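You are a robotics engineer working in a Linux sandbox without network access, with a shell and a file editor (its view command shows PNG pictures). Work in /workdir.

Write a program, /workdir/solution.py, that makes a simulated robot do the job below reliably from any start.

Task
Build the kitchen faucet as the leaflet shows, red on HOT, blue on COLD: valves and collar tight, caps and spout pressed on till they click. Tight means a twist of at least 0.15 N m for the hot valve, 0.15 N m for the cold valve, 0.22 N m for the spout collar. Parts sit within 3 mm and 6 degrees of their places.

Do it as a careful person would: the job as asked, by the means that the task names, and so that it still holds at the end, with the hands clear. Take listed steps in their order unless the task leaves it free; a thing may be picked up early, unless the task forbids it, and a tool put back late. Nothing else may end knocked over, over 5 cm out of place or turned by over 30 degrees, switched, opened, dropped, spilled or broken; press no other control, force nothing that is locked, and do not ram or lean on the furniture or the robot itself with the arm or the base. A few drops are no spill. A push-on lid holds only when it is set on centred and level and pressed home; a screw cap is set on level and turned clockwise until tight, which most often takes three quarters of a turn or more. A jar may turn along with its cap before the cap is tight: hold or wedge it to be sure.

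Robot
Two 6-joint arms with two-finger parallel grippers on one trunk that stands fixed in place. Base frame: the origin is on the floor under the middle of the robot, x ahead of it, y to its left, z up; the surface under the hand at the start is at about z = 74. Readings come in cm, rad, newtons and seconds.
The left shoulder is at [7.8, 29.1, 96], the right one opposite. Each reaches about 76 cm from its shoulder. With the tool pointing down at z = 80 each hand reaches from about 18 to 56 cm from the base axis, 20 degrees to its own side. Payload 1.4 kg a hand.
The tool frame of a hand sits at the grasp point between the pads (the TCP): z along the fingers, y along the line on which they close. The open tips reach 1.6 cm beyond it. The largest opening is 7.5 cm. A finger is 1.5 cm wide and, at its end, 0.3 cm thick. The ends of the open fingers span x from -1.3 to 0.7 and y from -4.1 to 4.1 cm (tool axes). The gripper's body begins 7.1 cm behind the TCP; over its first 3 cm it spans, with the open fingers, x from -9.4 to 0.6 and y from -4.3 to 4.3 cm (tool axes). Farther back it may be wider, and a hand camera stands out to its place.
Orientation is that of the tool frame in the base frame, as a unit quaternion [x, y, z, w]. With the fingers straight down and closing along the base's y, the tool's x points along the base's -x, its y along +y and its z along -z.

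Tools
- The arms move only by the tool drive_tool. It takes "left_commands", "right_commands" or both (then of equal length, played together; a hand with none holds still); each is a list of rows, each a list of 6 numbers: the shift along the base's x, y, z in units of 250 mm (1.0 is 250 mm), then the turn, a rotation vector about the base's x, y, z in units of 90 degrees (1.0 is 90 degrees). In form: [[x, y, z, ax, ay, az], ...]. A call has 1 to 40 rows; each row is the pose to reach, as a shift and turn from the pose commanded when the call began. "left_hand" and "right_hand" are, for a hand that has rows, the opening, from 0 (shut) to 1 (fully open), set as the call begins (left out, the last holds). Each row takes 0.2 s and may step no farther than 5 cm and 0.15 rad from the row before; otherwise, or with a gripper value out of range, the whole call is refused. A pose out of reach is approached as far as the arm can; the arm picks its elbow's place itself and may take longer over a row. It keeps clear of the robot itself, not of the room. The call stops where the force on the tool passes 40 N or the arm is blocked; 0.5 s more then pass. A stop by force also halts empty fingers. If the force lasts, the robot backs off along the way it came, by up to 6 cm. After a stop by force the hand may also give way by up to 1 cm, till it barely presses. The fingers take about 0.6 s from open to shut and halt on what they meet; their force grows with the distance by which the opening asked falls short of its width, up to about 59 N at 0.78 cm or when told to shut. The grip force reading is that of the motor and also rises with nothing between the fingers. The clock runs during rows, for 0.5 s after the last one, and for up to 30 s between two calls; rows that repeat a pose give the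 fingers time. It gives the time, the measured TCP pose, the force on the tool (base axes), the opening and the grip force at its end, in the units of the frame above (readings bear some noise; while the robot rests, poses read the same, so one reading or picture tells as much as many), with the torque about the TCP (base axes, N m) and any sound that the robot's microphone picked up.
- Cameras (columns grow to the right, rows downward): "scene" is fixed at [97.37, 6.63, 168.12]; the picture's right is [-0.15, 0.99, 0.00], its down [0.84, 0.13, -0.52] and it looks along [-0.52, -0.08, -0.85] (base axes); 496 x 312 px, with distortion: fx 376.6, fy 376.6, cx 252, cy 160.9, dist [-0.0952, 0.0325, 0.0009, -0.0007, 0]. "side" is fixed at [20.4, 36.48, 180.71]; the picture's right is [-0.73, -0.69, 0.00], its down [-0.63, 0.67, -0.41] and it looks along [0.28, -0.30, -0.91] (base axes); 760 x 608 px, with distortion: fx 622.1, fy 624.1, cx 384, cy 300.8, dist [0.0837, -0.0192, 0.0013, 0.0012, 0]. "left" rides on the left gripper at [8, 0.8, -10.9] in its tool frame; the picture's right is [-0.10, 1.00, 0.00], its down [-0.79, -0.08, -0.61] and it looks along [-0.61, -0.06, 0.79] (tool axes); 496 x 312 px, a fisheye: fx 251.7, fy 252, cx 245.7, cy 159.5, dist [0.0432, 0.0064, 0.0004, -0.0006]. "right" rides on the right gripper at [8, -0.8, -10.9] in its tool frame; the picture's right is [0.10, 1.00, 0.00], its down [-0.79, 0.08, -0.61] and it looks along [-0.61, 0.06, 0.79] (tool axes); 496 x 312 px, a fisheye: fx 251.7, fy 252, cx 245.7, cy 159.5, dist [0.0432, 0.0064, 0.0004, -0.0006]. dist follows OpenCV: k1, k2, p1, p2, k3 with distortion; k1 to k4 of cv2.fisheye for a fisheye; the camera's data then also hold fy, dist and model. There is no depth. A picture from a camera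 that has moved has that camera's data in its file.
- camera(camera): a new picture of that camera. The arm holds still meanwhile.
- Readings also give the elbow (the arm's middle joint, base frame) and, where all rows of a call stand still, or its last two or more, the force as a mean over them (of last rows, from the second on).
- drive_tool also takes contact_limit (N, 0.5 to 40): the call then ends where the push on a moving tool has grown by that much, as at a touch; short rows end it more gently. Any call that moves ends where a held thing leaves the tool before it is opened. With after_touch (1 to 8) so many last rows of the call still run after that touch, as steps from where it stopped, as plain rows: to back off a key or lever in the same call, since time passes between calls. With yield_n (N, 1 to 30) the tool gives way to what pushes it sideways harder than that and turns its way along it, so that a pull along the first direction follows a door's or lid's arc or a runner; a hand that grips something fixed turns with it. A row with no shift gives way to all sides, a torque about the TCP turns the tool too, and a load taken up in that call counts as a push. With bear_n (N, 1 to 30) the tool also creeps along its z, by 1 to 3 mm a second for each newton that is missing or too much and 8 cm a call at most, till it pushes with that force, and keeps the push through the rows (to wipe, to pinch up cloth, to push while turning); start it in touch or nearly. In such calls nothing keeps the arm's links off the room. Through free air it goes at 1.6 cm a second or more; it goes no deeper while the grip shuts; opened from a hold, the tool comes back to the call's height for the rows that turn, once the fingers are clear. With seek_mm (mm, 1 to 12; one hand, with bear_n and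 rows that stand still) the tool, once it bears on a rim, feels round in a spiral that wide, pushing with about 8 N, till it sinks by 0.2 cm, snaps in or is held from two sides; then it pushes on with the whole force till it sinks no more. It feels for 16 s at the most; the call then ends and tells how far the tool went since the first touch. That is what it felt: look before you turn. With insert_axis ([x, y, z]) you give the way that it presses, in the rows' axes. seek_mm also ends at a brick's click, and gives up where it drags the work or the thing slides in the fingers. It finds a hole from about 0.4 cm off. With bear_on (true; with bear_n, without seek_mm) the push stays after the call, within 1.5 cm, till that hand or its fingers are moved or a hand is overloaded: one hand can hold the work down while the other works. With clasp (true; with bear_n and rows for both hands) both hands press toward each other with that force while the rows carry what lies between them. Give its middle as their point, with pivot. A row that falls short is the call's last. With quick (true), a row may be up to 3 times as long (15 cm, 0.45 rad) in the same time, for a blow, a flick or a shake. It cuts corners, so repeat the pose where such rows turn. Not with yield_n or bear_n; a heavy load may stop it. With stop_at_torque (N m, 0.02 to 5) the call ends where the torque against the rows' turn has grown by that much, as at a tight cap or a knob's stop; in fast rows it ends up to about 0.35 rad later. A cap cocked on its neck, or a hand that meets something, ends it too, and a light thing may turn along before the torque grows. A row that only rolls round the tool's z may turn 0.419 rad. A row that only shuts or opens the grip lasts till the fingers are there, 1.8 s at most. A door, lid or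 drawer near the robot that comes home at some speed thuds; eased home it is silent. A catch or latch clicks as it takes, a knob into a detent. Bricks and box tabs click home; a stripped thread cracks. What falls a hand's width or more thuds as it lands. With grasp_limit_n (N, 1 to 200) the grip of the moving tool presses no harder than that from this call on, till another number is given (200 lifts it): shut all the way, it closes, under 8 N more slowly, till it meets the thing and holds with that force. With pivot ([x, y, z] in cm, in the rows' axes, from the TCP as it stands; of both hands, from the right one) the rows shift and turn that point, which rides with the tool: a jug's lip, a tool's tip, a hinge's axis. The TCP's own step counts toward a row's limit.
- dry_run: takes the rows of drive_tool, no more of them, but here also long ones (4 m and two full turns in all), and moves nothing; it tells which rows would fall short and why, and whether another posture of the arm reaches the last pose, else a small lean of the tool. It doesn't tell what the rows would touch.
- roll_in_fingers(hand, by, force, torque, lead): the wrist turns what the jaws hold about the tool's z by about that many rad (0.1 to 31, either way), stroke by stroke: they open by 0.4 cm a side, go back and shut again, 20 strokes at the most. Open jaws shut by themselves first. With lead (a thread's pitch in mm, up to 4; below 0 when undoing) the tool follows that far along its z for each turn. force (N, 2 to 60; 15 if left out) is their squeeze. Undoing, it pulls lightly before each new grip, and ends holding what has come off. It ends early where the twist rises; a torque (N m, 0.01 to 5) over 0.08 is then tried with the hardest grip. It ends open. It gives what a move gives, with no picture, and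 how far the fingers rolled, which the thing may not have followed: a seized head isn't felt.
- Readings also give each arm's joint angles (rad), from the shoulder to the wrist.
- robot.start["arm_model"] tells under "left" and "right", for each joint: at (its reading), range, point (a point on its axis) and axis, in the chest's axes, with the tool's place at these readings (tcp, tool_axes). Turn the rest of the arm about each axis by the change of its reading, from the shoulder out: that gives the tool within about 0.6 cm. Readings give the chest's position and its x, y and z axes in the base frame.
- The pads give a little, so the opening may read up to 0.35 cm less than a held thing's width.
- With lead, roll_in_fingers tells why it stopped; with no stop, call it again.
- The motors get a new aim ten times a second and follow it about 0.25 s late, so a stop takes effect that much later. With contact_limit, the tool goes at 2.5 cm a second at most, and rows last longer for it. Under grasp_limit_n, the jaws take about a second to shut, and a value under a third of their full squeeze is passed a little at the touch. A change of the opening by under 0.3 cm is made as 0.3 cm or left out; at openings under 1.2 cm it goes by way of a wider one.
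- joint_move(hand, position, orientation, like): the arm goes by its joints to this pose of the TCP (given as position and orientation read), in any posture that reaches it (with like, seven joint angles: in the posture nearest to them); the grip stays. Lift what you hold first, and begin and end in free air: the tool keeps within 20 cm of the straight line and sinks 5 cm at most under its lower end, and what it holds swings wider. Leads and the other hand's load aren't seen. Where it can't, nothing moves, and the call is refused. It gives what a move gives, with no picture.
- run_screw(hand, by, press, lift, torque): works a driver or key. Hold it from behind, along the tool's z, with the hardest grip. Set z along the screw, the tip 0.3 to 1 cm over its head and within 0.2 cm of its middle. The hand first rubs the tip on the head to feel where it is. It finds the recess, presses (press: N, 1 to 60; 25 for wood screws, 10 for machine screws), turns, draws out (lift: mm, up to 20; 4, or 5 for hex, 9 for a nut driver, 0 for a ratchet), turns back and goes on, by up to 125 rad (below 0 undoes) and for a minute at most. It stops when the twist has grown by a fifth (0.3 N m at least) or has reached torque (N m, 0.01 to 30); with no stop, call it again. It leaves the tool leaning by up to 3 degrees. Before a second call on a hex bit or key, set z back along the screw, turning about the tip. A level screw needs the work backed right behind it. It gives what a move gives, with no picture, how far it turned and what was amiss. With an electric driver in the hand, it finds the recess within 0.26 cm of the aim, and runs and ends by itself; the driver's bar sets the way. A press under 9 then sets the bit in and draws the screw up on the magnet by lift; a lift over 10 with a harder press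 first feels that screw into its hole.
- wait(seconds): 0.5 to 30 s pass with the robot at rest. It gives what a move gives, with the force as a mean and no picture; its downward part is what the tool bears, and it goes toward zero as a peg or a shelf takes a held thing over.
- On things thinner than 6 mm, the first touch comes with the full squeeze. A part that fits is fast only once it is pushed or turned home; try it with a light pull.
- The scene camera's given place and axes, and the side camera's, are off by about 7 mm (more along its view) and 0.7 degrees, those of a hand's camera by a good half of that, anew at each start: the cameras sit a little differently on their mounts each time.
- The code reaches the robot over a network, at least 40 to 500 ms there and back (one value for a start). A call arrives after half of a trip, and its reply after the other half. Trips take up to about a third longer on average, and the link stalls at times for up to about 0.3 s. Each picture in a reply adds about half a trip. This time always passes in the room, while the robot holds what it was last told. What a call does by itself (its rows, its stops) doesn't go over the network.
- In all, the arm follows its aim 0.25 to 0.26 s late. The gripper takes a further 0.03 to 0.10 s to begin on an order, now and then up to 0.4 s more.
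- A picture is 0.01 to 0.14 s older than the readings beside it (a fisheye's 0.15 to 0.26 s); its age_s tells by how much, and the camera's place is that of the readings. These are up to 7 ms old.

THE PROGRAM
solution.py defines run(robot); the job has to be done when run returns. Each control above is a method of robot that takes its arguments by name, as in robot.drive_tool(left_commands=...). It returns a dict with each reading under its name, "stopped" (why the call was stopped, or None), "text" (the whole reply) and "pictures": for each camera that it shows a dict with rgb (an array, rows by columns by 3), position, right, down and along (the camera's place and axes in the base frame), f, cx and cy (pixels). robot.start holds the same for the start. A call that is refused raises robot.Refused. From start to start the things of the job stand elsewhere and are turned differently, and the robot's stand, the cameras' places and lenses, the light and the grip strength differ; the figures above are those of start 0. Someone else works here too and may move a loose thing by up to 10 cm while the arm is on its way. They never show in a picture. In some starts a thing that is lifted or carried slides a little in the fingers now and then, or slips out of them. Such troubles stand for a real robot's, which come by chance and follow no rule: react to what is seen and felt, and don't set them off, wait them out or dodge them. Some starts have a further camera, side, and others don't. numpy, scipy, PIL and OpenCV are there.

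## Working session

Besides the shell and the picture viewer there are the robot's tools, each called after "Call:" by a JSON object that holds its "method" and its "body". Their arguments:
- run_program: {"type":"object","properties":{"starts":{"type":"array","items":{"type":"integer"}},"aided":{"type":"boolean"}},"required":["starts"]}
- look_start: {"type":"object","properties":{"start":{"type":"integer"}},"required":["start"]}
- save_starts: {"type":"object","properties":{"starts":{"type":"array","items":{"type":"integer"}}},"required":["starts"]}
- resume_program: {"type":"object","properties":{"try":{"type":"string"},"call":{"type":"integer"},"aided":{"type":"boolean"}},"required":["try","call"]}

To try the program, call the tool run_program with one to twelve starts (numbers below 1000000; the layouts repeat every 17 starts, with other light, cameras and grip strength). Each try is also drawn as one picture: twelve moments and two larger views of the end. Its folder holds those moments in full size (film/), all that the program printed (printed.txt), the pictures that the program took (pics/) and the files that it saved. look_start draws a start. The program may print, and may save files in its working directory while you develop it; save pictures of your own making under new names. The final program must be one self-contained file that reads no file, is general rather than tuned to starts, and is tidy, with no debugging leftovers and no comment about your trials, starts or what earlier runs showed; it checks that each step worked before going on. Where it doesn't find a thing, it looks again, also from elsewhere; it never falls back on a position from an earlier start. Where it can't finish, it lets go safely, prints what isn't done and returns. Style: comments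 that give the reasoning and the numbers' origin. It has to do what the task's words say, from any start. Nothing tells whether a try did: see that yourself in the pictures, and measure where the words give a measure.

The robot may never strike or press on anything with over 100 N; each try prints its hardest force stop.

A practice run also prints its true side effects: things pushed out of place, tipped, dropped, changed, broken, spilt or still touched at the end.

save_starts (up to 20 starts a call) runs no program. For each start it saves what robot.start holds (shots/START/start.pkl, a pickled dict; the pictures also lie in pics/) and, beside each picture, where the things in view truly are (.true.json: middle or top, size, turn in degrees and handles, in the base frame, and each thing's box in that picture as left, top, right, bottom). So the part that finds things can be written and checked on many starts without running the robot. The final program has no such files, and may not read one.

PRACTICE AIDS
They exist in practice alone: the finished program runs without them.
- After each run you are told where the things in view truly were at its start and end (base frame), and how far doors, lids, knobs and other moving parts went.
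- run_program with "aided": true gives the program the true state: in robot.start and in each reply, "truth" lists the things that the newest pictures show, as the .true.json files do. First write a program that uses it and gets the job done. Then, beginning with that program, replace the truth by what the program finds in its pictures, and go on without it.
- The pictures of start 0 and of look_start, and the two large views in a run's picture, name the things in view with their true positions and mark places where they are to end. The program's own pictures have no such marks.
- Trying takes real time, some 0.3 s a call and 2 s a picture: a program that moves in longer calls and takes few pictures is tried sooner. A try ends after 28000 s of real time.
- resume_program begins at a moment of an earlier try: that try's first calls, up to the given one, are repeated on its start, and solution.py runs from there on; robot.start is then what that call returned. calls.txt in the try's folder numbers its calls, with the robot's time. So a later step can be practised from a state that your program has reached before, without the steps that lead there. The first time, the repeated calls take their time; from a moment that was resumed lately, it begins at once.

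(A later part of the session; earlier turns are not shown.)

Call:
{"method": "run_program", "body": {"starts": [111,112,113,114,115,116,117,118,119,120,121,122]}}

```text
start 111: the program ran to its end; ended at 2088 s after 1290 calls; force stops 0; side effects: none; picture: runs/037_start111/film.png
truly, at the start (base frame, cm): jumper washer middle [50.8, 26.3, 75.4], turned 63.0 degrees; valve shroud middle [65.6, 29.7, 76.6], turned 126.0 degrees; cross handle middle [45.7, 4.2, 74.8], turned -41.0 degrees; jumper washer middle [35.9, 44.5, 75.4], turned -3.0 degrees; valve shroud middle [36.1, 0.7, 76.6], turned -171.0 degrees; cross handle middle [40.1, -9.1, 74.8], turned 46.0 degrees; spout seal middle [64.6, 0.2, 74.2], turned 58.0 degrees; hot valve middle [51.8, 44.4, 76.3], turned 130.0 degrees; hot index cap middle [30.7, 10.0, 74.8], turned 178.0 degrees; cold valve middle [28.9, 32.4, 75.3], turned 156.0 degrees; cold index cap middle [67.1, 15.8, 74.8], turned 175.0 degrees; spout collar middle [37.1, 9.8, 75.7], turned -113.0 degrees; swan neck spout middle [52.7, -29.6, 83.5], turned -105.0 degrees; valve board middle [53.9, 38.6, 75.2], turned -110.0 degrees; spout board middle [52.7, -26.5, 75.6], turned -105.0 degrees
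truly, at the end (base frame, cm): jumper washer middle [53.5, -5.1, 80.2], turned 22.0 degrees; valve shroud middle [53.5, 15.2, 81.0], turned 112.0 degrees; cross handle middle [53.5, 15.2, 84.4], turned 2.0 degrees; jumper washer middle [53.5, 15.2, 80.2], turned -46.0 degrees; valve shroud middle [53.5, -5.2, 81.0], turned 175.0 degrees; cross handle middle [53.5, -5.1, 84.4], turned 0.0 degrees; spout seal middle [53.5, 5.0, 78.6], turned 118.0 degrees; hot valve middle [53.5, 15.1, 82.8], turned 165.0 degrees; hot index cap middle [53.5, 15.1, 86.0], turned -151.0 degrees; cold valve middle [53.5, -5.2, 82.8], turned -9.0 degrees; cold index cap middle [53.5, -5.2, 86.0], turned 163.0 degrees; spout collar middle [53.5, 5.0, 81.3], turned 144.0 degrees; swan neck spout middle [48.0, 5.1, 90.1], turned -91.0 degrees; valve board middle [53.9, 38.6, 75.2], turned -110.0 degrees; spout board middle [52.3, -26.5, 75.6], turned -106.0 degrees
Setback: the washer isn't where it was
Setback: the fingers didn't catch the seal
The faucet is built.

start 112: the program ran to its end; ended at 1890 s after 1036 calls; force stops 0; side effects: none; picture: runs/037_start112/film.png
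truly, at the start (base frame, cm): jumper washer middle [32.0, 41.0, 75.4], turned -57.0 degrees; valve shroud middle [31.6, 26.7, 76.6], turned 129.0 degrees; cross handle middle [25.6, -4.5, 74.8], turned 21.0 degrees; jumper washer middle [39.6, 43.2, 75.4], turned 109.0 degrees; valve shroud middle [38.7, -2.0, 76.6], turned 15.0 degrees; cross handle middle [28.7, -22.4, 74.8], turned -145.0 degrees; spout seal middle [59.3, -13.6, 75.0], turned -171.0 degrees; hot valve middle [46.2, 29.7, 76.3], turned -145.0 degrees; hot index cap middle [59.4, 1.2, 74.8], turned -168.0 degrees; cold valve middle [52.7, 24.6, 75.4], turned -101.0 degrees; cold index cap middle [32.5, 18.1, 74.8], turned -171.0 degrees; spout collar middle [35.2, 9.2, 75.7], turned -156.0 degrees; swan neck spout middle [57.6, -24.9, 83.5], turned -86.0 degrees; valve board middle [50.7, 32.5, 75.2], turned -101.0 degrees; spout board middle [56.6, -22.0, 75.6], turned -86.0 degrees
truly, at the end (base frame, cm): jumper washer middle [48.5, -5.2, 80.2], turned -147.0 degrees; valve shroud middle [48.5, 15.2, 81.0], turned 144.0 degrees; cross handle middle [48.5, 15.2, 84.4], turned 89.0 degrees; jumper washer middle [48.5, 15.1, 80.2], turned 83.0 degrees; valve shroud middle [48.5, -5.2, 81.0], turned -5.0 degrees; cross handle middle [48.5, -5.2, 84.4], turned -92.0 degrees; spout seal middle [48.5, 5.0, 78.6], turned -169.0 degrees; hot valve middle [48.5, 15.2, 82.8], turned -95.0 degrees; hot index cap middle [48.5, 15.2, 86.0], turned -154.0 degrees; cold valve middle [48.5, -5.2, 82.8], turned 135.0 degrees; cold index cap middle [48.5, -5.2, 86.0], turned 152.0 degrees; spout collar middle [48.5, 5.0, 81.3], turned 152.0 degrees; swan neck spout middle [43.0, 5.0, 90.1], turned -91.0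 degrees; valve board middle [50.7, 32.4, 75.2], turned -100.0 degrees; spout board middle [56.1, -22.2, 75.6], turned -87.0 degrees
The faucet is built.

start 113: the program ran to its end; ended at 2278 s after 1323 calls; force stops 0; side effects: none; picture: runs/037_start113/film.png
truly, at the start (base frame, cm): jumper washer middle [44.9, 21.3, 75.4], turned -151.0 degrees; valve shroud middle [33.2, 27.0, 76.6], turned -96.0 degrees; cross handle middle [40.1, -14.9, 74.8], turned 51.0 degrees; jumper washer middle [38.8, 24.4, 75.4], turned -149.0 degrees; valve shroud middle [39.2, 4.6, 76.6], turned -147.0 degrees; cross handle middle [36.1, -28.9, 74.8], turned 1.0 degrees; spout seal middle [70.9, -34.3, 74.9], turned 156.0 degrees; hot valve middle [39.8, 32.0, 75.3], turned -80.0 degrees; hot index cap middle [57.6, 20.1, 74.8], turned -42.0 degrees; cold valve middle [65.5, 39.5, 75.4], turned 83.0 degrees; cold index cap middle [32.6, -10.9, 74.8], turned -58.0 degrees; spout collar middle [35.6, -3.0, 75.7], turned 130.0 degrees; swan neck spout middle [63.1, -30.1, 83.5], turned -80.0 degrees; valve board middle [61.9, 31.3, 75.2], turned -97.0 degrees
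truly, at the end (base frame, cm): jumper washer middle [53.4, -10.1, 80.2], turned 168.0 degrees; valve shroud middle [53.5, 10.2, 81.0], turned -94.0 degrees; cross handle middle [53.5, 10.2, 84.4], turned 90.0 degrees; jumper washer middle [53.4, 10.2, 80.2], turned -174.0 degrees; valve shroud middle [53.5, -10.1, 81.0], turned -161.0 degrees; cross handle middle [53.5, -10.2, 84.4], turned 1.0 degrees; spout seal middle [53.5, 0.0, 78.6], turned -168.0 degrees; hot valve middle [53.5, 10.2, 82.8], turned 150.0 degrees; hot index cap middle [53.5, 10.2, 86.0], turned -55.0 degrees; cold valve middle [53.5, -10.2, 82.8], turned -15.0 degrees; cold index cap middle [53.5, -10.2, 86.0], turned -73.0 degrees; spout collar middle [53.5, 0.0, 81.3], turned -178.0 degrees; swan neck spout middle [48.0, 0.0, 90.1], turned -90.0 degrees; valve board middle [61.9, 31.2, 75.2], turned -97.0 degrees
Setback: the washer doesn't show where it should
Setback: the washer isn't where it was
Setback: the cold valve doesn't sit well
The faucet is built.

start 114: the program ran to its end; ended at 2034 s after 1158 calls; force stops 0; side effects: none; picture: runs/037_start114/film.png
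truly, at the start (base frame, cm): jumper washer middle [37.3, 24.4, 75.4], turned 73.0 degrees; valve shroud middle [39.2, 15.4, 76.6], turned 154.0 degrees; cross handle middle [33.7, -3.8, 74.8], turned -87.0 degrees; jumper washer middle [40.1, 41.8, 75.4], turned 43.0 degrees; valve shroud middle [44.4, 2.9, 76.6], turned 134.0 degrees; cross handle middle [42.5, -9.3, 74.8], turned 22.0 degrees; spout seal middle [48.1, -24.4, 75.2], turned 166.0 degrees; hot valve middle [42.8, 25.8, 75.3], turned 89.0 degrees; hot index cap middle [38.4, 4.4, 74.8], turned 133.0 degrees; cold valve middle [31.1, 16.5, 75.3], turned 171.0 degrees; cold index cap middle [60.7, 22.5, 74.8], turned -74.0 degrees; spout collar middle [65.0, -13.8, 75.7], turned -117.0 degrees; swan neck spout middle [49.3, -31.5, 83.5], turned -86.0 degrees; spout board middle [48.3, -28.6, 75.6], turned -86.0 degrees; valve board middle [56.5, 34.0, 75.2], turned -90.0 degrees
truly, at the end (base frame, cm): jumper washer middle [53.5, -5.2, 80.2], turned 58.0 degrees; valve shroud middle [53.5, 15.1, 81.0], turned 167.0 degrees; cross handle middle [53.5, 15.2, 84.4], turned 2.0 degrees; jumper washer middle [53.5, 15.2, 80.2], turned 20.0 degrees; valve shroud middle [53.5, -5.1, 81.0], turned 117.0 degrees; cross handle middle [53.5, -5.2, 84.4], turned -1.0 degrees; spout seal middle [53.5, 5.0, 78.6], turned -173.0 degrees; hot valve middle [53.5, 15.2, 82.8], turned 165.0 degrees; hot index cap middle [53.5, 15.2, 86.0], turned 161.0 degrees; cold valve middle [53.5, -5.2, 82.8], turned 3.0 degrees; cold index cap middle [53.5, -5.2, 86.0], turned -77.0 degrees; spout collar middle [53.5, 5.0, 81.3], turned 117.0 degrees; swan neck spout middle [48.0, 5.0, 90.1], turned -91.0 degrees; spout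 board middle [48.1, -28.5, 75.6], turned -86.0 degrees; valve board middle [56.5, 34.0, 75.2], turned -90.0 degrees
The faucet is built.

start 115: the program ran to its end; ended at 2124 s after 1136 calls; force stops 0; side effects: none; picture: runs/037_start115/film.png
truly, at the start (base frame, cm): jumper washer middle [59.0, 13.8, 75.4], turned -20.0 degrees; valve shroud middle [35.8, 22.9, 76.6], turned -103.0 degrees; cross handle middle [45.0, 6.2, 74.8], turned -171.0 degrees; jumper washer middle [42.1, 25.9, 75.4], turned 132.0 degrees; valve shroud middle [37.9, 36.8, 76.6], turned -150.0 degrees; cross handle middle [41.6, -16.5, 74.8], turned 32.0 degrees; spout seal middle [42.4, 0.5, 74.2], turned -100.0 degrees; hot valve middle [63.4, -7.5, 75.3], turned -25.0 degrees; hot index cap middle [38.6, -28.0, 74.8], turned -129.0 degrees; cold valve middle [28.1, 21.9, 75.3], turned -171.0 degrees; cold index cap middle [37.2, 10.1, 74.8], turned 95.0 degrees; spout collar middle [44.0, 14.1, 75.7], turned 41.0 degrees; swan neck spout middle [58.5, -41.1, 83.5], turned -105.0 degrees; valve board middle [56.5, 24.0, 75.2], turned -90.0 degrees
truly, at the end (base frame, cm): jumper washer middle [53.7, -14.7, 80.5], turned -30.0 degrees; valve shroud middle [35.8, 22.9, 76.6], turned -103.0 degrees; cross handle middle [45.0, 6.2, 74.8], turned -171.0 degrees; jumper washer middle [53.5, 5.2, 80.2], turned 99.0 degrees; valve shroud middle [37.9, 36.8, 76.6], turned -150.0 degrees; cross handle middle [41.9, -15.5, 74.8], turned 33.0 degrees; spout seal middle [42.4, 0.5, 74.2], turned -100.0 degrees; hot valve middle [53.5, 5.1, 82.8], turned 149.0 degrees; hot index cap middle [38.6, -28.0, 74.8], turned -129.0 degrees; cold valve middle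 [53.0, -15.9, 83.5], turned -180.0 degrees; cold index cap middle [37.2, 10.1, 74.8], turned 95.0 degrees; spout collar middle [44.0, 14.1, 75.7], turned 41.0 degrees; swan neck spout middle [58.5, -41.1, 83.5], turned -105.0 degrees; valve board middle [56.5, 24.0, 75.2], turned -90.0 degrees; spout board middle [58.5, -37.9, 75.6], turned -105.0 degrees
truly, parts that move: tea box lid turns from 0 (shut) to 150 (open) degrees: -0 at the start, -0 to -0 on the way, -0 at the end
Setback: the cold valve doesn't show where it should
Setback: the cold valve isn't where it was
Setback: the cold valve doesn't sit well
Setback: the cold valve doesn't sit well
Setback: the cold valve doesn't sit well
Setback: the cold valve doesn't sit well
Setback: the cold valve doesn't sit well
Giving up: it went wrong too often
Not done: cold valve, hot shroud, cold shroud, hot handle, cold handle, hot cap, cold cap, seal, collar, spout

start 116: the program ran to its end; ended at 1811 s after 1139 calls; force stops 0; side effects: none; picture: runs/037_start116/film.png
truly, at the start (base frame, cm): jumper washer middle [33.4, 29.2, 75.4], turned 166.0 degrees; valve shroud middle [32.6, 20.8, 76.6], turned 109.0 degrees; cross handle middle [32.3, 3.9, 74.8], turned -94.0 degrees; jumper washer middle [53.9, 4.5, 75.4], turned -143.0 degrees; valve shroud middle [24.5, 29.7, 76.6], turned 96.0 degrees; cross handle middle [28.4, -27.7, 74.8], turned -130.0 degrees; spout seal middle [23.2, 2.8, 74.2], turned -90.0 degrees; hot valve middle [53.5, 16.0, 75.3], turned -26.0 degrees; hot index cap middle [47.9, -20.2, 74.8], turned 135.0 degrees; cold valve middle [24.4, 15.5, 75.3], turned 162.0 degrees; cold index cap middle [34.1, -7.2, 74.8], turned 60.0 degrees; spout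 collar middle [21.6, 8.8, 75.7], turned 173.0 degrees; swan neck spout middle [46.8, -36.5, 83.5], turned -104.0 degrees; valve board middle [46.5, 29.0, 75.2], turned -90.0 degrees; spout board middle [46.7, -33.4, 75.6], turned -104.0 degrees; faucet leaflet middle [71.6, 13.2, 87.3], turned -87.0 degrees
truly, at the end (base frame, cm): jumper washer middle [43.5, 10.1, 80.2], turned 137.0 degrees; valve shroud middle [43.5, -10.1, 81.0], turned 67.0 degrees; cross handle middle [43.5, 10.1, 84.4], turned -2.0 degrees; jumper washer middle [43.5, -10.2, 80.2], turned -156.0 degrees; valve shroud middle [43.5, 10.2, 81.0], turned 68.0 degrees; cross handle middle [43.5, -10.1, 84.4], turned -179.0 degrees; spout seal middle [43.5, 0.0, 78.6], turned -97.0 degrees; hot valve middle [43.5, 10.2, 82.8], turned -134.0 degrees; hot index cap middle [43.5, 10.2, 86.0], turned 166.0 degrees; cold valve middle [43.5, -10.2, 82.8], turned -153.0 degrees; cold index cap middle [43.5, -10.2, 86.0], turned 47.0 degrees; spout collar middle [43.5, 0.0, 81.3], turned -161.0 degrees; swan neck spout middle [38.0, 0.0, 90.1], turned -90.0 degrees; valve board middle [46.5, 29.0, 75.2], turned -90.0 degrees; spout board middle [46.6, -33.4, 75.6], turned -104.0 degrees
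The faucet is built.

start 117: the program ran to its end; ended at 2138 s after 1349 calls; force stops 0; side effects: none; picture: runs/037_start117/film.png
truly, at the start (base frame, cm): jumper washer middle [57.2, 33.9, 75.4], turned -25.0 degrees; valve shroud middle [37.0, 34.2, 76.6], turned 122.0 degrees; cross handle middle [55.8, -7.2, 74.8], turned -117.0 degrees; jumper washer middle [24.5, 27.7, 75.4], turned 70.0 degrees; valve shroud middle [32.8, 23.4, 76.6], turned 2.0 degrees; cross handle middle [23.8, -10.5, 74.8], turned 73.0 degrees; spout seal middle [28.2, -21.1, 74.2], turned 28.0 degrees; hot valve middle [59.0, 28.7, 75.3], turned -180.0 degrees; hot index cap middle [28.9, 0.1, 74.8], turned 162.0 degrees; cold valve middle [48.0, 23.0, 76.3], turned -26.0 degrees; cold index cap middle [34.4, -13.1, 74.8], turned 2.0 degrees; spout collar middle [28.0, 13.9, 75.7], turned 33.0 degrees; swan neck spout middle [54.3, -32.5, 83.5], turned -90.0 degrees; valve board middle [45.5, 29.1, 75.2], turned -90.0 degrees; spout board middle [53.5, -29.5, 75.6], turned -90.0 degrees
truly, at the end (base frame, cm): jumper washer middle [43.5, 10.1, 80.2], turned -55.0 degrees; valve shroud middle [43.5, 10.2, 81.0], turned 76.0 degrees; cross handle middle [43.5, 10.1, 84.4], turned -92.0 degrees; jumper washer middle [43.5, -10.2, 80.2], turned 117.0 degrees; valve shroud middle [43.6, -10.2, 81.0], turned 1.0 degrees; cross handle middle [43.5, -10.1, 84.4], turned -2.0 degrees; spout seal middle [43.5, 0.0, 78.6], turned -23.0 degrees; hot valve middle [43.5, 10.2, 82.8], turned 27.0 degrees; hot index cap middle [43.5, 10.2, 86.0], turned -168.0 degrees; cold index cap middle [43.5, -10.2, 86.0], turned -57.0 degrees; spout collar middle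 [43.5, 0.0, 81.3], turned -149.0 degrees; swan neck spout middle [38.0, -0.1, 90.1], turned -89.0 degrees; valve board middle [45.6, 28.6, 75.2], turned -91.0 degrees; spout board middle [53.4, -29.5, 75.6], turned -90.0 degrees
truly, parts that move: tea box lid turns from 0 (shut) to 150 (open) degrees: -0 at the start, -0 to -0 on the way, -0 at the end
Setback: stopped in row 34 (left hand): the held thing left the tool; the commanded pose is now the measured one
Setback: stopped in row 8 (left hand): the held thing left the tool; the commanded pose is now the measured one
The faucet is built.

start 118: the program ran to its end; ended at 1956 s after 1296 calls; force stops 0; side effects: none; picture: runs/037_start118/film.png
truly, at the start (base frame, cm): jumper washer middle [63.0, 21.3, 75.4], turned 58.0 degrees; valve shroud middle [39.8, 21.9, 76.6], turned -68.0 degrees; cross handle middle [41.3, -6.4, 74.8], turned 2.0 degrees; jumper washer middle [43.5, 29.5, 75.4], turned 111.0 degrees; valve shroud middle [41.1, 37.3, 76.6], turned 41.0 degrees; cross handle middle [33.6, -15.6, 74.8], turned -58.0 degrees; spout seal middle [32.7, -2.6, 74.2], turned -7.0 degrees; hot valve middle [54.5, 45.5, 75.3], turned 36.0 degrees; hot index cap middle [67.2, -10.7, 74.8], turned 96.0 degrees; cold valve middle [29.0, 20.0, 75.3], turned -94.0 degrees; cold index cap middle [39.1, 1.7, 74.8], turned 163.0 degrees; spout collar middle [39.6, 14.5, 75.7], turned -124.0 degrees; swan neck spout middle [56.9, -29.4, 83.5], turned -72.0 degrees; valve board middle [56.5, 34.0, 75.2], turned -90.0 degrees; spout board middle [55.2, -26.8, 75.6], turned -72.0 degrees
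truly, at the end (base frame, cm): jumper washer middle [53.5, -5.2, 80.2], turned 16.0 degrees; valve shroud middle [53.5, -5.2, 81.0], turned -67.0 degrees; cross handle middle [53.5, 15.1, 84.4], turned 94.0 degrees; jumper washer middle [53.5, 15.2, 80.2], turned 94.0 degrees; valve shroud middle [53.5, 15.2, 81.0], turned 14.0 degrees; cross handle middle [53.5, -5.2, 84.4], turned -91.0 degrees; spout seal middle [53.5, 4.9, 78.6], turned 21.0 degrees; hot valve middle [53.5, 15.1, 82.8], turned 152.0 degrees; hot index cap middle [53.5, 15.1, 86.0], turned 124.0 degrees; cold valve middle [53.5, -5.2, 82.8], turned 151.0 degrees; cold index cap middle [53.5, -5.2, 86.0], turned 147.0 degrees; spout collar middle [53.5, 5.0, 81.3], turned 77.0 degrees; swan neck spout middle [48.0, 5.1, 90.1], turned -91.0 degrees; spout board middle [54.9, -26.8, 75.6], turned -72.0 degrees; valve board middle [56.5, 34.0, 75.2], turned -90.0 degrees
Setback: the washer isn't where it was
Setback: stopped in row 10 (left hand): the held thing left the tool; the commanded pose is now the measured one
The faucet is built.

start 119: the program ran to its end; ended at 2083 s after 1521 calls; force stops 0; side effects: none; picture: runs/037_start119/film.png
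truly, at the start (base frame, cm): jumper washer middle [47.2, 17.1, 75.4], turned 38.0 degrees; valve shroud middle [60.0, 43.0, 76.6], turned -166.0 degrees; cross handle middle [33.2, -19.2, 74.8], turned -92.0 degrees; jumper washer middle [49.6, 31.9, 75.4], turned 157.0 degrees; valve shroud middle [33.9, 35.2, 76.6], turned 42.0 degrees; cross handle middle [63.7, 2.6, 74.8], turned -162.0 degrees; spout seal middle [54.6, -19.0, 74.2], turned -76.0 degrees; hot valve middle [69.2, 14.2, 75.3], turned 27.0 degrees; hot index cap middle [58.4, -18.9, 74.8], turned 150.0 degrees; cold valve middle [29.1, 17.0, 75.3], turned 100.0 degrees; cold index cap middle [32.6, -4.6, 74.8], turned 77.0 degrees; spout collar middle [40.0, 24.6, 75.7], turned -15.0 degrees; swan neck spout middle [60.7, -36.0, 83.5], turned -78.0 degrees; valve board middle [56.5, 29.0, 75.2], turned -90.0 degrees; spout board middle [59.2, -33.2, 75.6], turned -78.0 degrees
truly, at the end (base frame, cm): jumper washer middle [53.4, -10.2, 80.2], turned 8.0 degrees; valve shroud middle [53.5, 10.2, 81.0], turned 165.0 degrees; cross handle middle [53.5, -10.2, 84.4], turned 178.0 degrees; jumper washer middle [53.4, 10.2, 80.2], turned 126.0 degrees; valve shroud middle [53.4, -10.2, 81.0], turned -61.0 degrees; cross handle middle [53.5, 10.2, 84.4], turned -88.0 degrees; spout seal middle [53.5, -0.1, 78.6], turned -54.0 degrees; hot valve middle [53.5, 10.2, 82.8], turned -44.0 degrees; hot index cap middle [53.5, 10.2, 86.0], turned -180.0 degrees; cold index cap middle [53.5, -10.2, 86.0], turned 61.0 degrees; spout collar middle [53.5, 0.0, 81.3], turned 152.0 degrees; swan neck spout middle [48.0, 0.0, 90.1], turned -90.0 degrees; valve board middle [56.5, 29.0, 75.2], turned -90.0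 degrees; spout board middle [58.9, -33.2, 75.6], turned -78.0 degrees
The faucet is built.

start 120: the program ran to its end; ended at 1920 s after 1290 calls; force stops 0; side effects: none; picture: runs/037_start120/film.png
truly, at the start (base frame, cm): jumper washer middle [34.0, 16.5, 75.4], turned -165.0 degrees; valve shroud middle [40.5, 27.2, 76.6], turned -21.0 degrees; cross handle middle [37.8, -12.5, 74.8], turned -20.0 degrees; jumper washer middle [68.9, 29.7, 75.4], turned -19.0 degrees; valve shroud middle [37.7, 40.7, 76.6], turned 148.0 degrees; cross handle middle [28.1, 0.1, 74.8], turned -65.0 degrees; spout seal middle [52.1, -17.0, 74.2], turned 128.0 degrees; hot valve middle [39.9, -1.2, 75.3], turned -71.0 degrees; hot index cap middle [35.3, 8.7, 74.8], turned -102.0 degrees; cold valve middle [32.4, 23.8, 75.3], turned 109.0 degrees; cold index cap middle [41.8, 18.1, 74.8], turned 132.0 degrees; spout collar middle [27.0, -11.0, 75.7], turned 59.0 degrees; swan neck spout middle [44.0, -35.0, 83.5], turned -87.0 degrees; valve board middle [51.5, 29.0, 75.2], turned -90.0 degrees; spout board middle [43.0, -32.0, 75.6], turned -87.0 degrees
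truly, at the end (base frame, cm): jumper washer middle [48.5, -10.2, 80.2], turned 171.0 degrees; valve shroud middle [48.5, -10.2, 81.0], turned -64.0 degrees; cross handle middle [48.5, -10.1, 84.4], turned 0.0 degrees; jumper washer middle [48.5, 10.1, 80.2], turned -47.0 degrees; valve shroud middle [48.5, 10.2, 81.0], turned 104.0 degrees; cross handle middle [48.5, 10.1, 84.4], turned -1.0 degrees; spout seal middle [48.5, 0.0, 78.6], turned -171.0 degrees; hot valve middle [48.5, 10.2, 82.8], turned 151.0 degrees; hot index cap middle [48.5, 10.2, 86.0], turned -99.0 degrees; cold valve middle [48.5, -10.2, 82.8], turned 134.0 degrees; cold index cap middle [48.5, -10.2, 86.0], turned 120.0 degrees; spout collar middle [48.5, 0.0, 81.3], turned 179.0 degrees; swan neck spout middle [43.0, 0.0, 90.1], turned -90.0 degrees; spout board middle [42.9, -32.0, 75.6], turned -87.0 degrees; valve board middle [51.5, 29.0, 75.2], turned -90.0 degrees
Setback: stopped in row 6 (right hand): the held thing left the tool; the commanded pose is now the measured one
Setback: stopped in row 13 (right hand): the held thing left the tool; the commanded pose is now the measured one
The faucet is built.

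start 121: the program ran to its end; ended at 1095 s after 602 calls; force stops 0; side effects: none; picture: runs/037_start121/film.png
truly, at the start (base frame, cm): jumper washer middle [32.2, 22.0, 75.4], turned -146.0 degrees; valve shroud middle [26.3, 26.6, 76.6], turned -107.0 degrees; cross handle middle [28.0, -5.8, 74.8], turned -90.0 degrees; jumper washer middle [50.6, 3.6, 75.4], turned -127.0 degrees; valve shroud middle [20.5, -4.6, 76.6], turned -111.0 degrees; cross handle middle [26.3, -17.6, 74.8], turned 41.0 degrees; spout seal middle [48.7, -22.4, 74.2], turned 147.0 degrees; hot valve middle [18.4, 14.5, 75.3], turned -132.0 degrees; hot index cap middle [28.4, 2.9, 74.8], turned -91.0 degrees; cold valve middle [47.8, 12.0, 75.3], turned -61.0 degrees; cold index cap middle [21.4, 2.5, 74.8], turned 34.0 degrees; spout collar middle [24.7, -28.2, 75.7], turned -165.0 degrees; swan neck spout middle [41.6, -39.0, 83.5], turned -95.0 degrees; valve board middle [41.5, 24.0, 75.2], turned -90.0 degrees; spout board middle [41.0, -36.0, 75.6], turned -95.0 degrees; faucet leaflet middle [65.6, 2.7, 87.3], turned -88.0 degrees
truly, at the end (base frame, cm): jumper washer middle [38.5, 5.1, 80.2], turned -159.0 degrees; valve shroud middle [26.3, 26.6, 76.6], turned -107.0 degrees; cross handle middle [28.0, -5.8, 74.8], turned -90.0 degrees; jumper washer middle [38.5, -15.2, 80.2], turned -126.0 degrees; valve shroud middle [20.5, -4.6, 76.6], turned -111.0 degrees; cross handle middle [26.3, -17.6, 74.8], turned 41.0 degrees; spout seal middle [48.7, -22.4, 74.2], turned 147.0 degrees; hot valve middle [14.9, 8.8, 75.3], turned -127.0 degrees; hot index cap middle [28.4, 2.9, 74.8], turned -91.0 degrees; cold valve middle [47.8, 12.0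, 75.3], turned -61.0 degrees; cold index cap middle [21.4, 2.5, 74.8], turned 34.0 degrees; spout collar middle [24.7, -28.2, 75.7], turned -165.0 degrees; swan neck spout middle [41.6, -39.0, 83.5], turned -95.0 degrees; spout board middle [41.0, -36.0, 75.6], turned -95.0 degrees; valve board middle [41.5, 24.0, 75.2], turned -90.0 degrees
Setback: the hot valve is out of reach
Setback: the hot valve is out of reach
Giving up: no hot valve was found
Not done: hot valve, cold valve, hot shroud, cold shroud, hot handle, cold handle, hot cap, cold cap, seal, collar, spout

start 122: the program ran to its end; ended at 2152 s after 1240 calls; force stops 0; side effects: none; picture: runs/037_start122/film.png
truly, at the start (base frame, cm): jumper washer middle [31.3, 25.9, 75.4], turned 54.0 degrees; valve shroud middle [55.0, 32.6, 76.6], turned 117.0 degrees; cross handle middle [24.3, -9.7, 74.8], turned -111.0 degrees; jumper washer middle [30.1, 1.4, 75.4], turned 74.0 degrees; valve shroud middle [34.6, 12.1, 76.6], turned 67.0 degrees; cross handle middle [21.6, 1.7, 74.8], turned 96.0 degrees; spout seal middle [38.1, -37.6, 74.2], turned 96.0 degrees; hot valve middle [23.2, 32.3, 75.3], turned -88.0 degrees; hot index cap middle [52.9, 2.0, 74.8], turned -111.0 degrees; cold valve middle [18.9, 23.2, 75.3], turned -172.0 degrees; cold index cap middle [55.4, -3.6, 74.8], turned 75.0 degrees; spout collar middle [24.8, 11.1, 75.7], turned -111.0 degrees; swan neck spout middle [50.4, -33.5, 83.5], turned -69.0 degrees; spout board middle [48.5, -31.0, 75.6], turned -69.0 degrees; valve board middle [46.5, 24.0, 75.2], turned -90.0 degrees
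truly, at the end (base frame, cm): jumper washer middle [43.5, 5.2, 80.2], turned 40.0 degrees; valve shroud middle [43.5, 5.1, 81.0], turned 86.0 degrees; cross handle middle [43.5, -15.2, 84.4], turned -180.0 degrees; jumper washer middle [43.5, -15.2, 80.2], turned 29.0 degrees; valve shroud middle [43.5, -15.1, 81.0], turned 37.0 degrees; cross handle middle [43.5, 5.2, 84.4], turned 2.0 degrees; spout seal middle [43.5, -5.0, 78.6], turned -161.0 degrees; hot valve middle [43.5, 5.2, 82.8], turned 159.0 degrees; hot index cap middle [43.5, 5.2, 86.0], turned -96.0 degrees; cold valve middle [43.5, -15.2, 82.8], turned -14.0 degrees; cold index cap middle [43.5, -15.2, 86.0], turned 75.0 degrees; spout collar middle [43.5, -5.0, 81.3], turned 155.0 degrees; swan neck spout middle [38.0, -5.1, 90.1], turned -89.0 degrees; valve board middle [46.5, 24.0, 75.2], turned -90.0 degrees; spout board middle [48.3, -31.0, 75.6], turned -69.0 degrees
Setback: the handle doesn't show where it should
The faucet is built.
```

```bash
cd /workdir && cp solution.py sol_037_clean.py && ls runs/037_start121 && ls runs/037_start121/pics | wc -l && head -c 1500 runs/037_start121/calls.txt; cat dev/h.py
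```

```text
calls.txt
film
film.png
pics
printed.txt
solution.py
368
1 2.2 s drive_tool
2 4.9 s drive_tool
3 6.0 s wait
4 6.0 s camera
5 7.9 s drive_tool
6 9.0 s wait
7 9.1 s camera
8 11.0 s drive_tool
9 12.1 s wait
10 12.2 s camera
11 15.7 s drive_tool
12 16.8 s wait
13 16.9 s camera
14 18.8 s drive_tool
15 19.9 s wait
16 19.9 s camera
17 22.1 s drive_tool
18 23.1 s wait
19 23.3 s camera
20 26.6 s drive_tool
21 28.0 s drive_tool
22 29.1 s wait
23 29.2 s camera
24 31.1 s drive_tool
25 32.1 s wait
26 32.2 s camera
27 34.1 s drive_tool
28 35.2 s wait
29 35.3 s camera
30 38.8 s drive_tool
31 39.9 s wait
32 40.0 s camera
33 41.9 s drive_tool
34 43.0 s wait
35 43.1 s camera
36 45.1 s drive_tool
37 46.2 s wait
38 46.3 s camera
39 55.5 s drive_tool
40 56.6 s wait
41 56.7 s camera
42 59.0 s drive_tool
43 60.1 s wait
44 60.2 s camera
45 62.3 s drive_tool
46 63.4 s wait
47 63.5 s camera
48 65.4 s drive_tool
49 66.5 s wait
50 66.6 s camera
51 68.7 s drive_tool
52 69.8 s wait
53 69.8 s camera
54 71.5 s drive_tool
55 72.6 s wait
56 72.7 s camera
57 74.2 s drive_tool
58 75.3 s wait
59 75.4 s camera
60 79.6 s drive_tool
61 80.8 s wait
62 80.8 s camera
63 85.0 s drive_tool
64 90.7 s drive_tool
65 91.8 s wait
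66 91.9 s camera
67 93.6 s drive_tool
68 94.7 s wait
69 94.8 s camera
70 97.0 s drive_tool
71 98.2 s wait
72 98.3 s camera
73 100.2 s drive_tool
74 101.3 s wait
75 101.3 s camera
76 103.4 s drive_tool
77 104.5 s wait
78 104.7 s camera
79 106.1 s drive_tool
80 107.2 s wait
81 107.3 s camera
82 108.8 s drive_tool
83 109.9 s wait
84 110.0 s camera
85 112.9 s
# ---------------------------------------------------------------- dev harness
import os,pickle,time,traceback,resource
np.set_printoptions(precision=2,suppress=True,linewidth=200)
START=int(os.getcwd().split('start')[-1]); LOG=open('log.txt','w',buffering=1)
NAMES={'jumper washer':WASHER,'hot valve':HOT_VALVE,'cold valve':COLD_VALVE,'valve shroud':SHROUD,'cross handle':HANDLE,'hot index cap':HOT_CAP,'cold index cap':COLD_CAP,'spout seal':SEAL,'spout collar':COLLAR,'swan neck spout':SPOUT}
BY={k.name:k for k in PARTS}
FAU=[(53.5,0),(48.5,0),(38.5,-5),(43.5,-5),(43.5,5),(53.5,-5),(53.5,5),(43.5,-5),(38.5,5),(53.5,5),(48.5,5),(53.5,0),(53.5,5),(53.5,-5),(43.5,0),(43.5,0),(53.5,5)][START%17]
SEEN={}; J=None; NP=[0]; NC=[0]; TRUTH=[[]]; CTX=['']
def log(*a): LOG.write(f"[{NC[0]} {J.rig.readings['clock']:.0f}s] "+' '.join(str(x) for x in a)+'\n')
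def pack(t): return t and (t.shape.name,t.pose)
def state(j):
    s=j.scene
    return dict(cal={a.name:(a.errors,a.fingertips) for a in j.arms},held={a.name:pack(a.held) for a in j.arms},scene=s and (s.faucet.pose,s.spout_board,s.valve_board,s.leaflet,[pack(q) for q in s.loose],[pack(q) for q in s.built],s.hot_is_left))
def restore(j,d):
    for a in j.arms: a.errors,a.fingertips=d['cal'][a.name]
    F,sb,vb,lf,L,B,h=d['scene']; s=j.scene=Scene(F); s.spout_board,s.valve_board,s.leaflet,s.hot_is_left=sb,vb,lf,h
    s.loose=[Thing(BY[n],T) for n,T in L]; [setattr(q,'rating',.9) for q in s.loose]; s.built=[Thing(BY[n],T) for n,T in B]
def versus(q):
    "estimate minus truth of the middle, in the true frame"
    G=shift(*FAU)@inverse(J.scene.faucet.pose); m=carry(G,q.middle); c=[t for t in TRUTH[0] if NAMES.get(t['name']) is q.shape]
    if not c: return 'no truth'
    t=min(c,key=lambda t:distance(t['centre'],m)); return f"err {m-t['centre']} tilt {math.degrees(math.acos(np.clip(q.pose[2,2],-1,1))):.0f}/{t['tilt']} true {t['centre']} yaw {t['yaw']}"
_call=Rig.call
def call(s,name,**k):
    r=_call(s,name,**k); NC[0]+=1
    if name=='camera':
        NP[0]+=1; TRUTH[0]=r.get('truth') or []; SEEN.update({(t['name'],k):t for t in TRUTH[0] if t['name'] in NAMES for k in [[u for u in TRUTH[0] if u['name']==t['name']].index(t)]}); p=dict(r['pictures'][k['camera']]); p['rgb']=cv2.imencode('.png',p['rgb'])[1]
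        pickle.dump(dict(cam=k['camera'],tag=CTX[0],n=NP[0],call=NC[0],pic=p,r={a:b for a,b in s.readings.items() if a not in('pictures','text','arm_model','truth')},truth=r.get('truth'),state=state(J)),open(f'snap{NP[0]:04d}.pkl','wb'))
    else:
        x=[l for l in r['text'].split('\n') if 'heard' in l or 'reach' in l]
        if x or (r['stopped'] and 'asked' not in r['stopped']): log('   !',r['stopped'],*[l[:200] for l in x])
    return r
Rig.call=call
def traced(cls,name,show):
    f=getattr(cls,name)
    def g(s,*a,**k):
        old=CTX[0]; CTX[0]=name
        try: r=f(s,*a,**k)
        except Setback as e: log('  ',name,'SETBACK',e); raise
        finally: CTX[0]=old
        x=show(s,r,*a,**k)
        if x: log('  ',name,x)
        return r
    setattr(cls,name,g)
def tl(T): return round(math.degrees(math.acos(np.clip(-T[2,2],-1,1))))
def sup(q): return ' '.join(f'{f.support:.2f}/{f.count}' for f in q.fits)
def names(L): return [(q.shape.name,round(float(q.rating),2),np.round(q.middle,1).tolist()) for q in L]
traced(Job,'next_move',lambda s,m,part,step,*a,**k: f"{part.shape.name} "+('NONE' if m.arm is None else f"{m.arm.name} grip {HANDLING[part.shape].grips.index(m.grip)} cost {m.cost:.1f} risk {m.risk:.1f} tilt {tl(m.pick)}>{tl(m.put)} from {part.middle} rest {None if m.rest is None else (place_of(m.rest),upright(m.rest))}"))
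traced(Job,'inspect',lambda s,r,part,arm: f"pic {NP[0]} {r[0].rating:.2f} {sup(r[0])} moved {r[0].middle-part.middle} {versus(r[0])}")
_search=Job.search; WHOLE=[0]; MAXWHOLE=[2]
def search(s,p,near=None,**k):
    if near is None and NP[0]>40:
        WHOLE[0]+=1
        if WHOLE[0]>MAXWHOLE[0]: raise Defeat('dev: too many searches')
    before=list(s.scene.loose); m=[x.name for x in s.scene.missing()]; CTX[0]='search'; _search(s,p,near,**k)
    log(f"   search pic {NP[0]} for {m} near {near} {k} found {names([q for q in s.scene.loose if q not in before])} truth",[(t['name'],t['centre'],t['tilt']) for t in SEEN.values() if NAMES[t['name']].name in m])
Job.search=search
traced(Job,'take',lambda s,r,m,part,p: f"pic {NP[0]} {SUP[0][-1]} width {m.arm.width} force {m.arm.reading('grasp_force')} hold {place_of(m.arm.held.pose)}")
traced(Job,'set_down',lambda s,r,*a: 'ok')
traced(Job,'lay_aside',lambda s,r,*a: 'ok')
traced(Job,'measure',lambda s,r,arm,step,**k: f"pic {NP[0]} d {r:.2f} off {s.sideways(arm,step)[:2]} z {arm.holding().pose[2,3]:.2f} hold {place_of(arm.held.pose)} {SUP[0][-1-bool(k.get('may_have_slid')):]} {versus(arm.holding())}")
traced(Job,'check',lambda s,r,arm,step,p=None: f"pic {NP[0]} {'BLIND ' if p is None else ''}{r[1]} rating {r[0].rating:.2f} {sup(r[0])} off {place_of(r[0].pose)-place_of(s.goal(step,step.release if step.twist else step.seated))} {versus(Thing(step.kind,r[0].pose))}")
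traced(Job,'strokes',lambda s,r,*a: f"{r[0].name} {np.array(r[1:])}")
traced(Job,'screw',lambda s,r,*a: f"tight")
traced(Job,'insert',lambda s,r,*a: None)
traced(Job,'holds_twist',lambda s,r,arm,c,t: f"{r} need {t:.2f} {TR[-6:]}")
traced(Job,'approach',lambda s,r,arm,g: not r and f"FAILED {place_of(arm.pose)-place_of(g)}")
SUP=[[]]; TR=[]; _loc=Thing.located
def located(s,*a,**k):
    r=_loc(s,*a,**k); SUP[0]=(SUP[0]+[sup(r)])[-4:]; return r
Thing.located=located
TRACE=open('trace.pkl','wb'); SINK=[None]; _send=Arm.send
def send(s,poses,**k):
    a0=s.aim; r=_send(s,poses,**k)
    pickle.dump(dict(n=NC[0],ctx=CTX[0],arm=s.name,a0=a0,aim=poses[-1],rows=len(poses),k=k,ok=r,read=s.read_pose(),true=s.pose,q=s.reading('joint angles'),f=s.reading('force'),t=s.reading('ft_torque'),w=s.width,clock=s.rig.readings['clock']),TRACE); TRACE.flush()
    TR.append(s.reading('ft_torque')[2])
    if SINK[0] is not None: SINK[0].append(f"{zof(s):.2f}/{s.reading('force')[2]:.0f}")
    if 'stop_at_torque' in k: STROKES.append(f"{'' if r else '!'}{s.reading('ft_torque')[2]:.2f}/{s.reading('force')[2]:.0f}/{s.pose[2,3]:.2f}/{s.width}")
    return r
STROKES=[]; _screw=Job.screw
def screw(s,*a):
    try: return _screw(s,*a)
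    finally: log('     strokes',*STROKES); STROKES.clear()
Job.screw=screw
def zof(a): return a.holding().pose[2,3] if a.held else carry(a.pose,[.13,0,TIP])[2]
Arm.send=send; _sink=Job.sink
def sink(s,arm,depth,push,*a,**k):
    SINK[0]=[f"{zof(arm):.2f}/{arm.reading('force')[2]:.0f}"]
    try: return _sink(s,arm,depth,push,*a,**k)
    finally: log(f'   sink {depth:.2f} {push}',*(SINK[0] if len(SINK[0])<14 else SINK[0][:3]+['..']+SINK[0][-10:]),'' if arm.held is None else f'foot {place_of(inverse(s.scene.faucet.pose)@arm.holding().pose)[:2]}'); SINK[0]=None
Job.sink=sink; _do=Job.do
def do(s,step): log('STEP',step.name); return _do(s,step)
Job.do=do
_print=print
def print(*a): log('>>',*a); _print(*[str(x)[:90] for x in a])
_survey=Job.survey; FRESH=[False]
def survey(j):
    f=f'/workdir/v/cache{START}.pkl'
    if os.path.exists(f) and not FRESH[0]: return restore(j,pickle.load(open(f,'rb')))
    _survey(j); log('survey',NP[0],'faucet',j.scene.faucet.pose[:2,3]-FAU,j.scene.hot_is_left,'missing',[k.name for k in j.scene.missing()],'cpu',round(time.process_time()))
    log('loose',[(q.shape.name,round(float(q.rating),2)) for q in j.scene.loose])
    pickle.dump(state(j),open(f,'wb'))
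Job.survey=survey; _init=Job.__init__
def init(j,robot):
    global J
    pickle.dump(dict(robot.start),open('start.pkl','wb')); _init(j,robot); J=j
Job.__init__=init
def begin(robot): j=Job(robot); j.survey(); return j
def guarded(f):
    def run(robot):
        try: f(robot)
        except Exception: x=traceback.format_exc(); log(x); _print(x[-200:])
        log('END cpu',round(time.process_time()),'MB',resource.getrusage(0).ru_maxrss//1024,'pics',NP[0])
    return run
traced(Job,'ease_down',lambda s,r,step,seal: f"{r.name} high {-unit(seal.pose[:3,2]*[1,1,0])} tool y {r.pose[:3,1]} tilt {tl(r.pose)}")
_press=Job.press
def press(s,arm,push):
    SINK[0]=[f"{zof(arm):.2f}/{arm.reading('force')[2]:.0f}"]; c=s.rig.clicks
    try: return _press(s,arm,push)
    finally: log(f'   press {push} click {s.rig.clicks-c}',*(SINK[0] if len(SINK[0])<16 else SINK[0][:4]+['..']+SINK[0][-11:]),f'foot {place_of(inverse(s.scene.faucet.pose)@arm.holding().pose)[:2]}'); SINK[0]=None
Job.press=press
_sq=Job.square_up
def square_up(s,step,spout):
    _tl=Job.try_looks
    def tlk(s,*a):
        y=math.degrees(heading((inverse(s.goal(step,0))@spout.pose)[:,0])); r=_tl(s,*a)
        log('   square: believed',round(y,1),'pics',NP[0],'truth',[(t['yaw'],t['centre']) for t in TRUTH[0] if 'swan' in t['name']]); return r
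    Job.try_looks=tlk; CTX[0]='square'
    try: return _sq(s,step,spout)
    finally: Job.try_looks=_tl; log('   square end',round(math.degrees(heading((inverse(s.goal(step,0))@spout.pose)[:,0])),1),SUP[0][-1])
Job.square_up=square_up

_shove=Job.shove
def shove(s,part,most):
    m0=part.middle; CTX[0]='shove'; r=_shove(s,part,most); log('   shove',part.shape.name,'most',round(most,1),r,'pic',NP[0],'from',m0,'by',part.middle-m0); return r
Job.shove=shove
_sf=Job.search_faucet
def search_faucet(s):
    before=list(s.scene.loose); m=[x.name for x in s.scene.missing()]; CTX[0]='faucet'; _sf(s)
    log(f"   search_faucet pic {NP[0]} for {m} found {names([q for q in s.scene.loose if q not in before])} truth",[(t['name'],t['centre'],t['tilt']) for t in SEEN.values() if NAMES[t['name']].name in m])
Job.search_faucet=search_faucet
```

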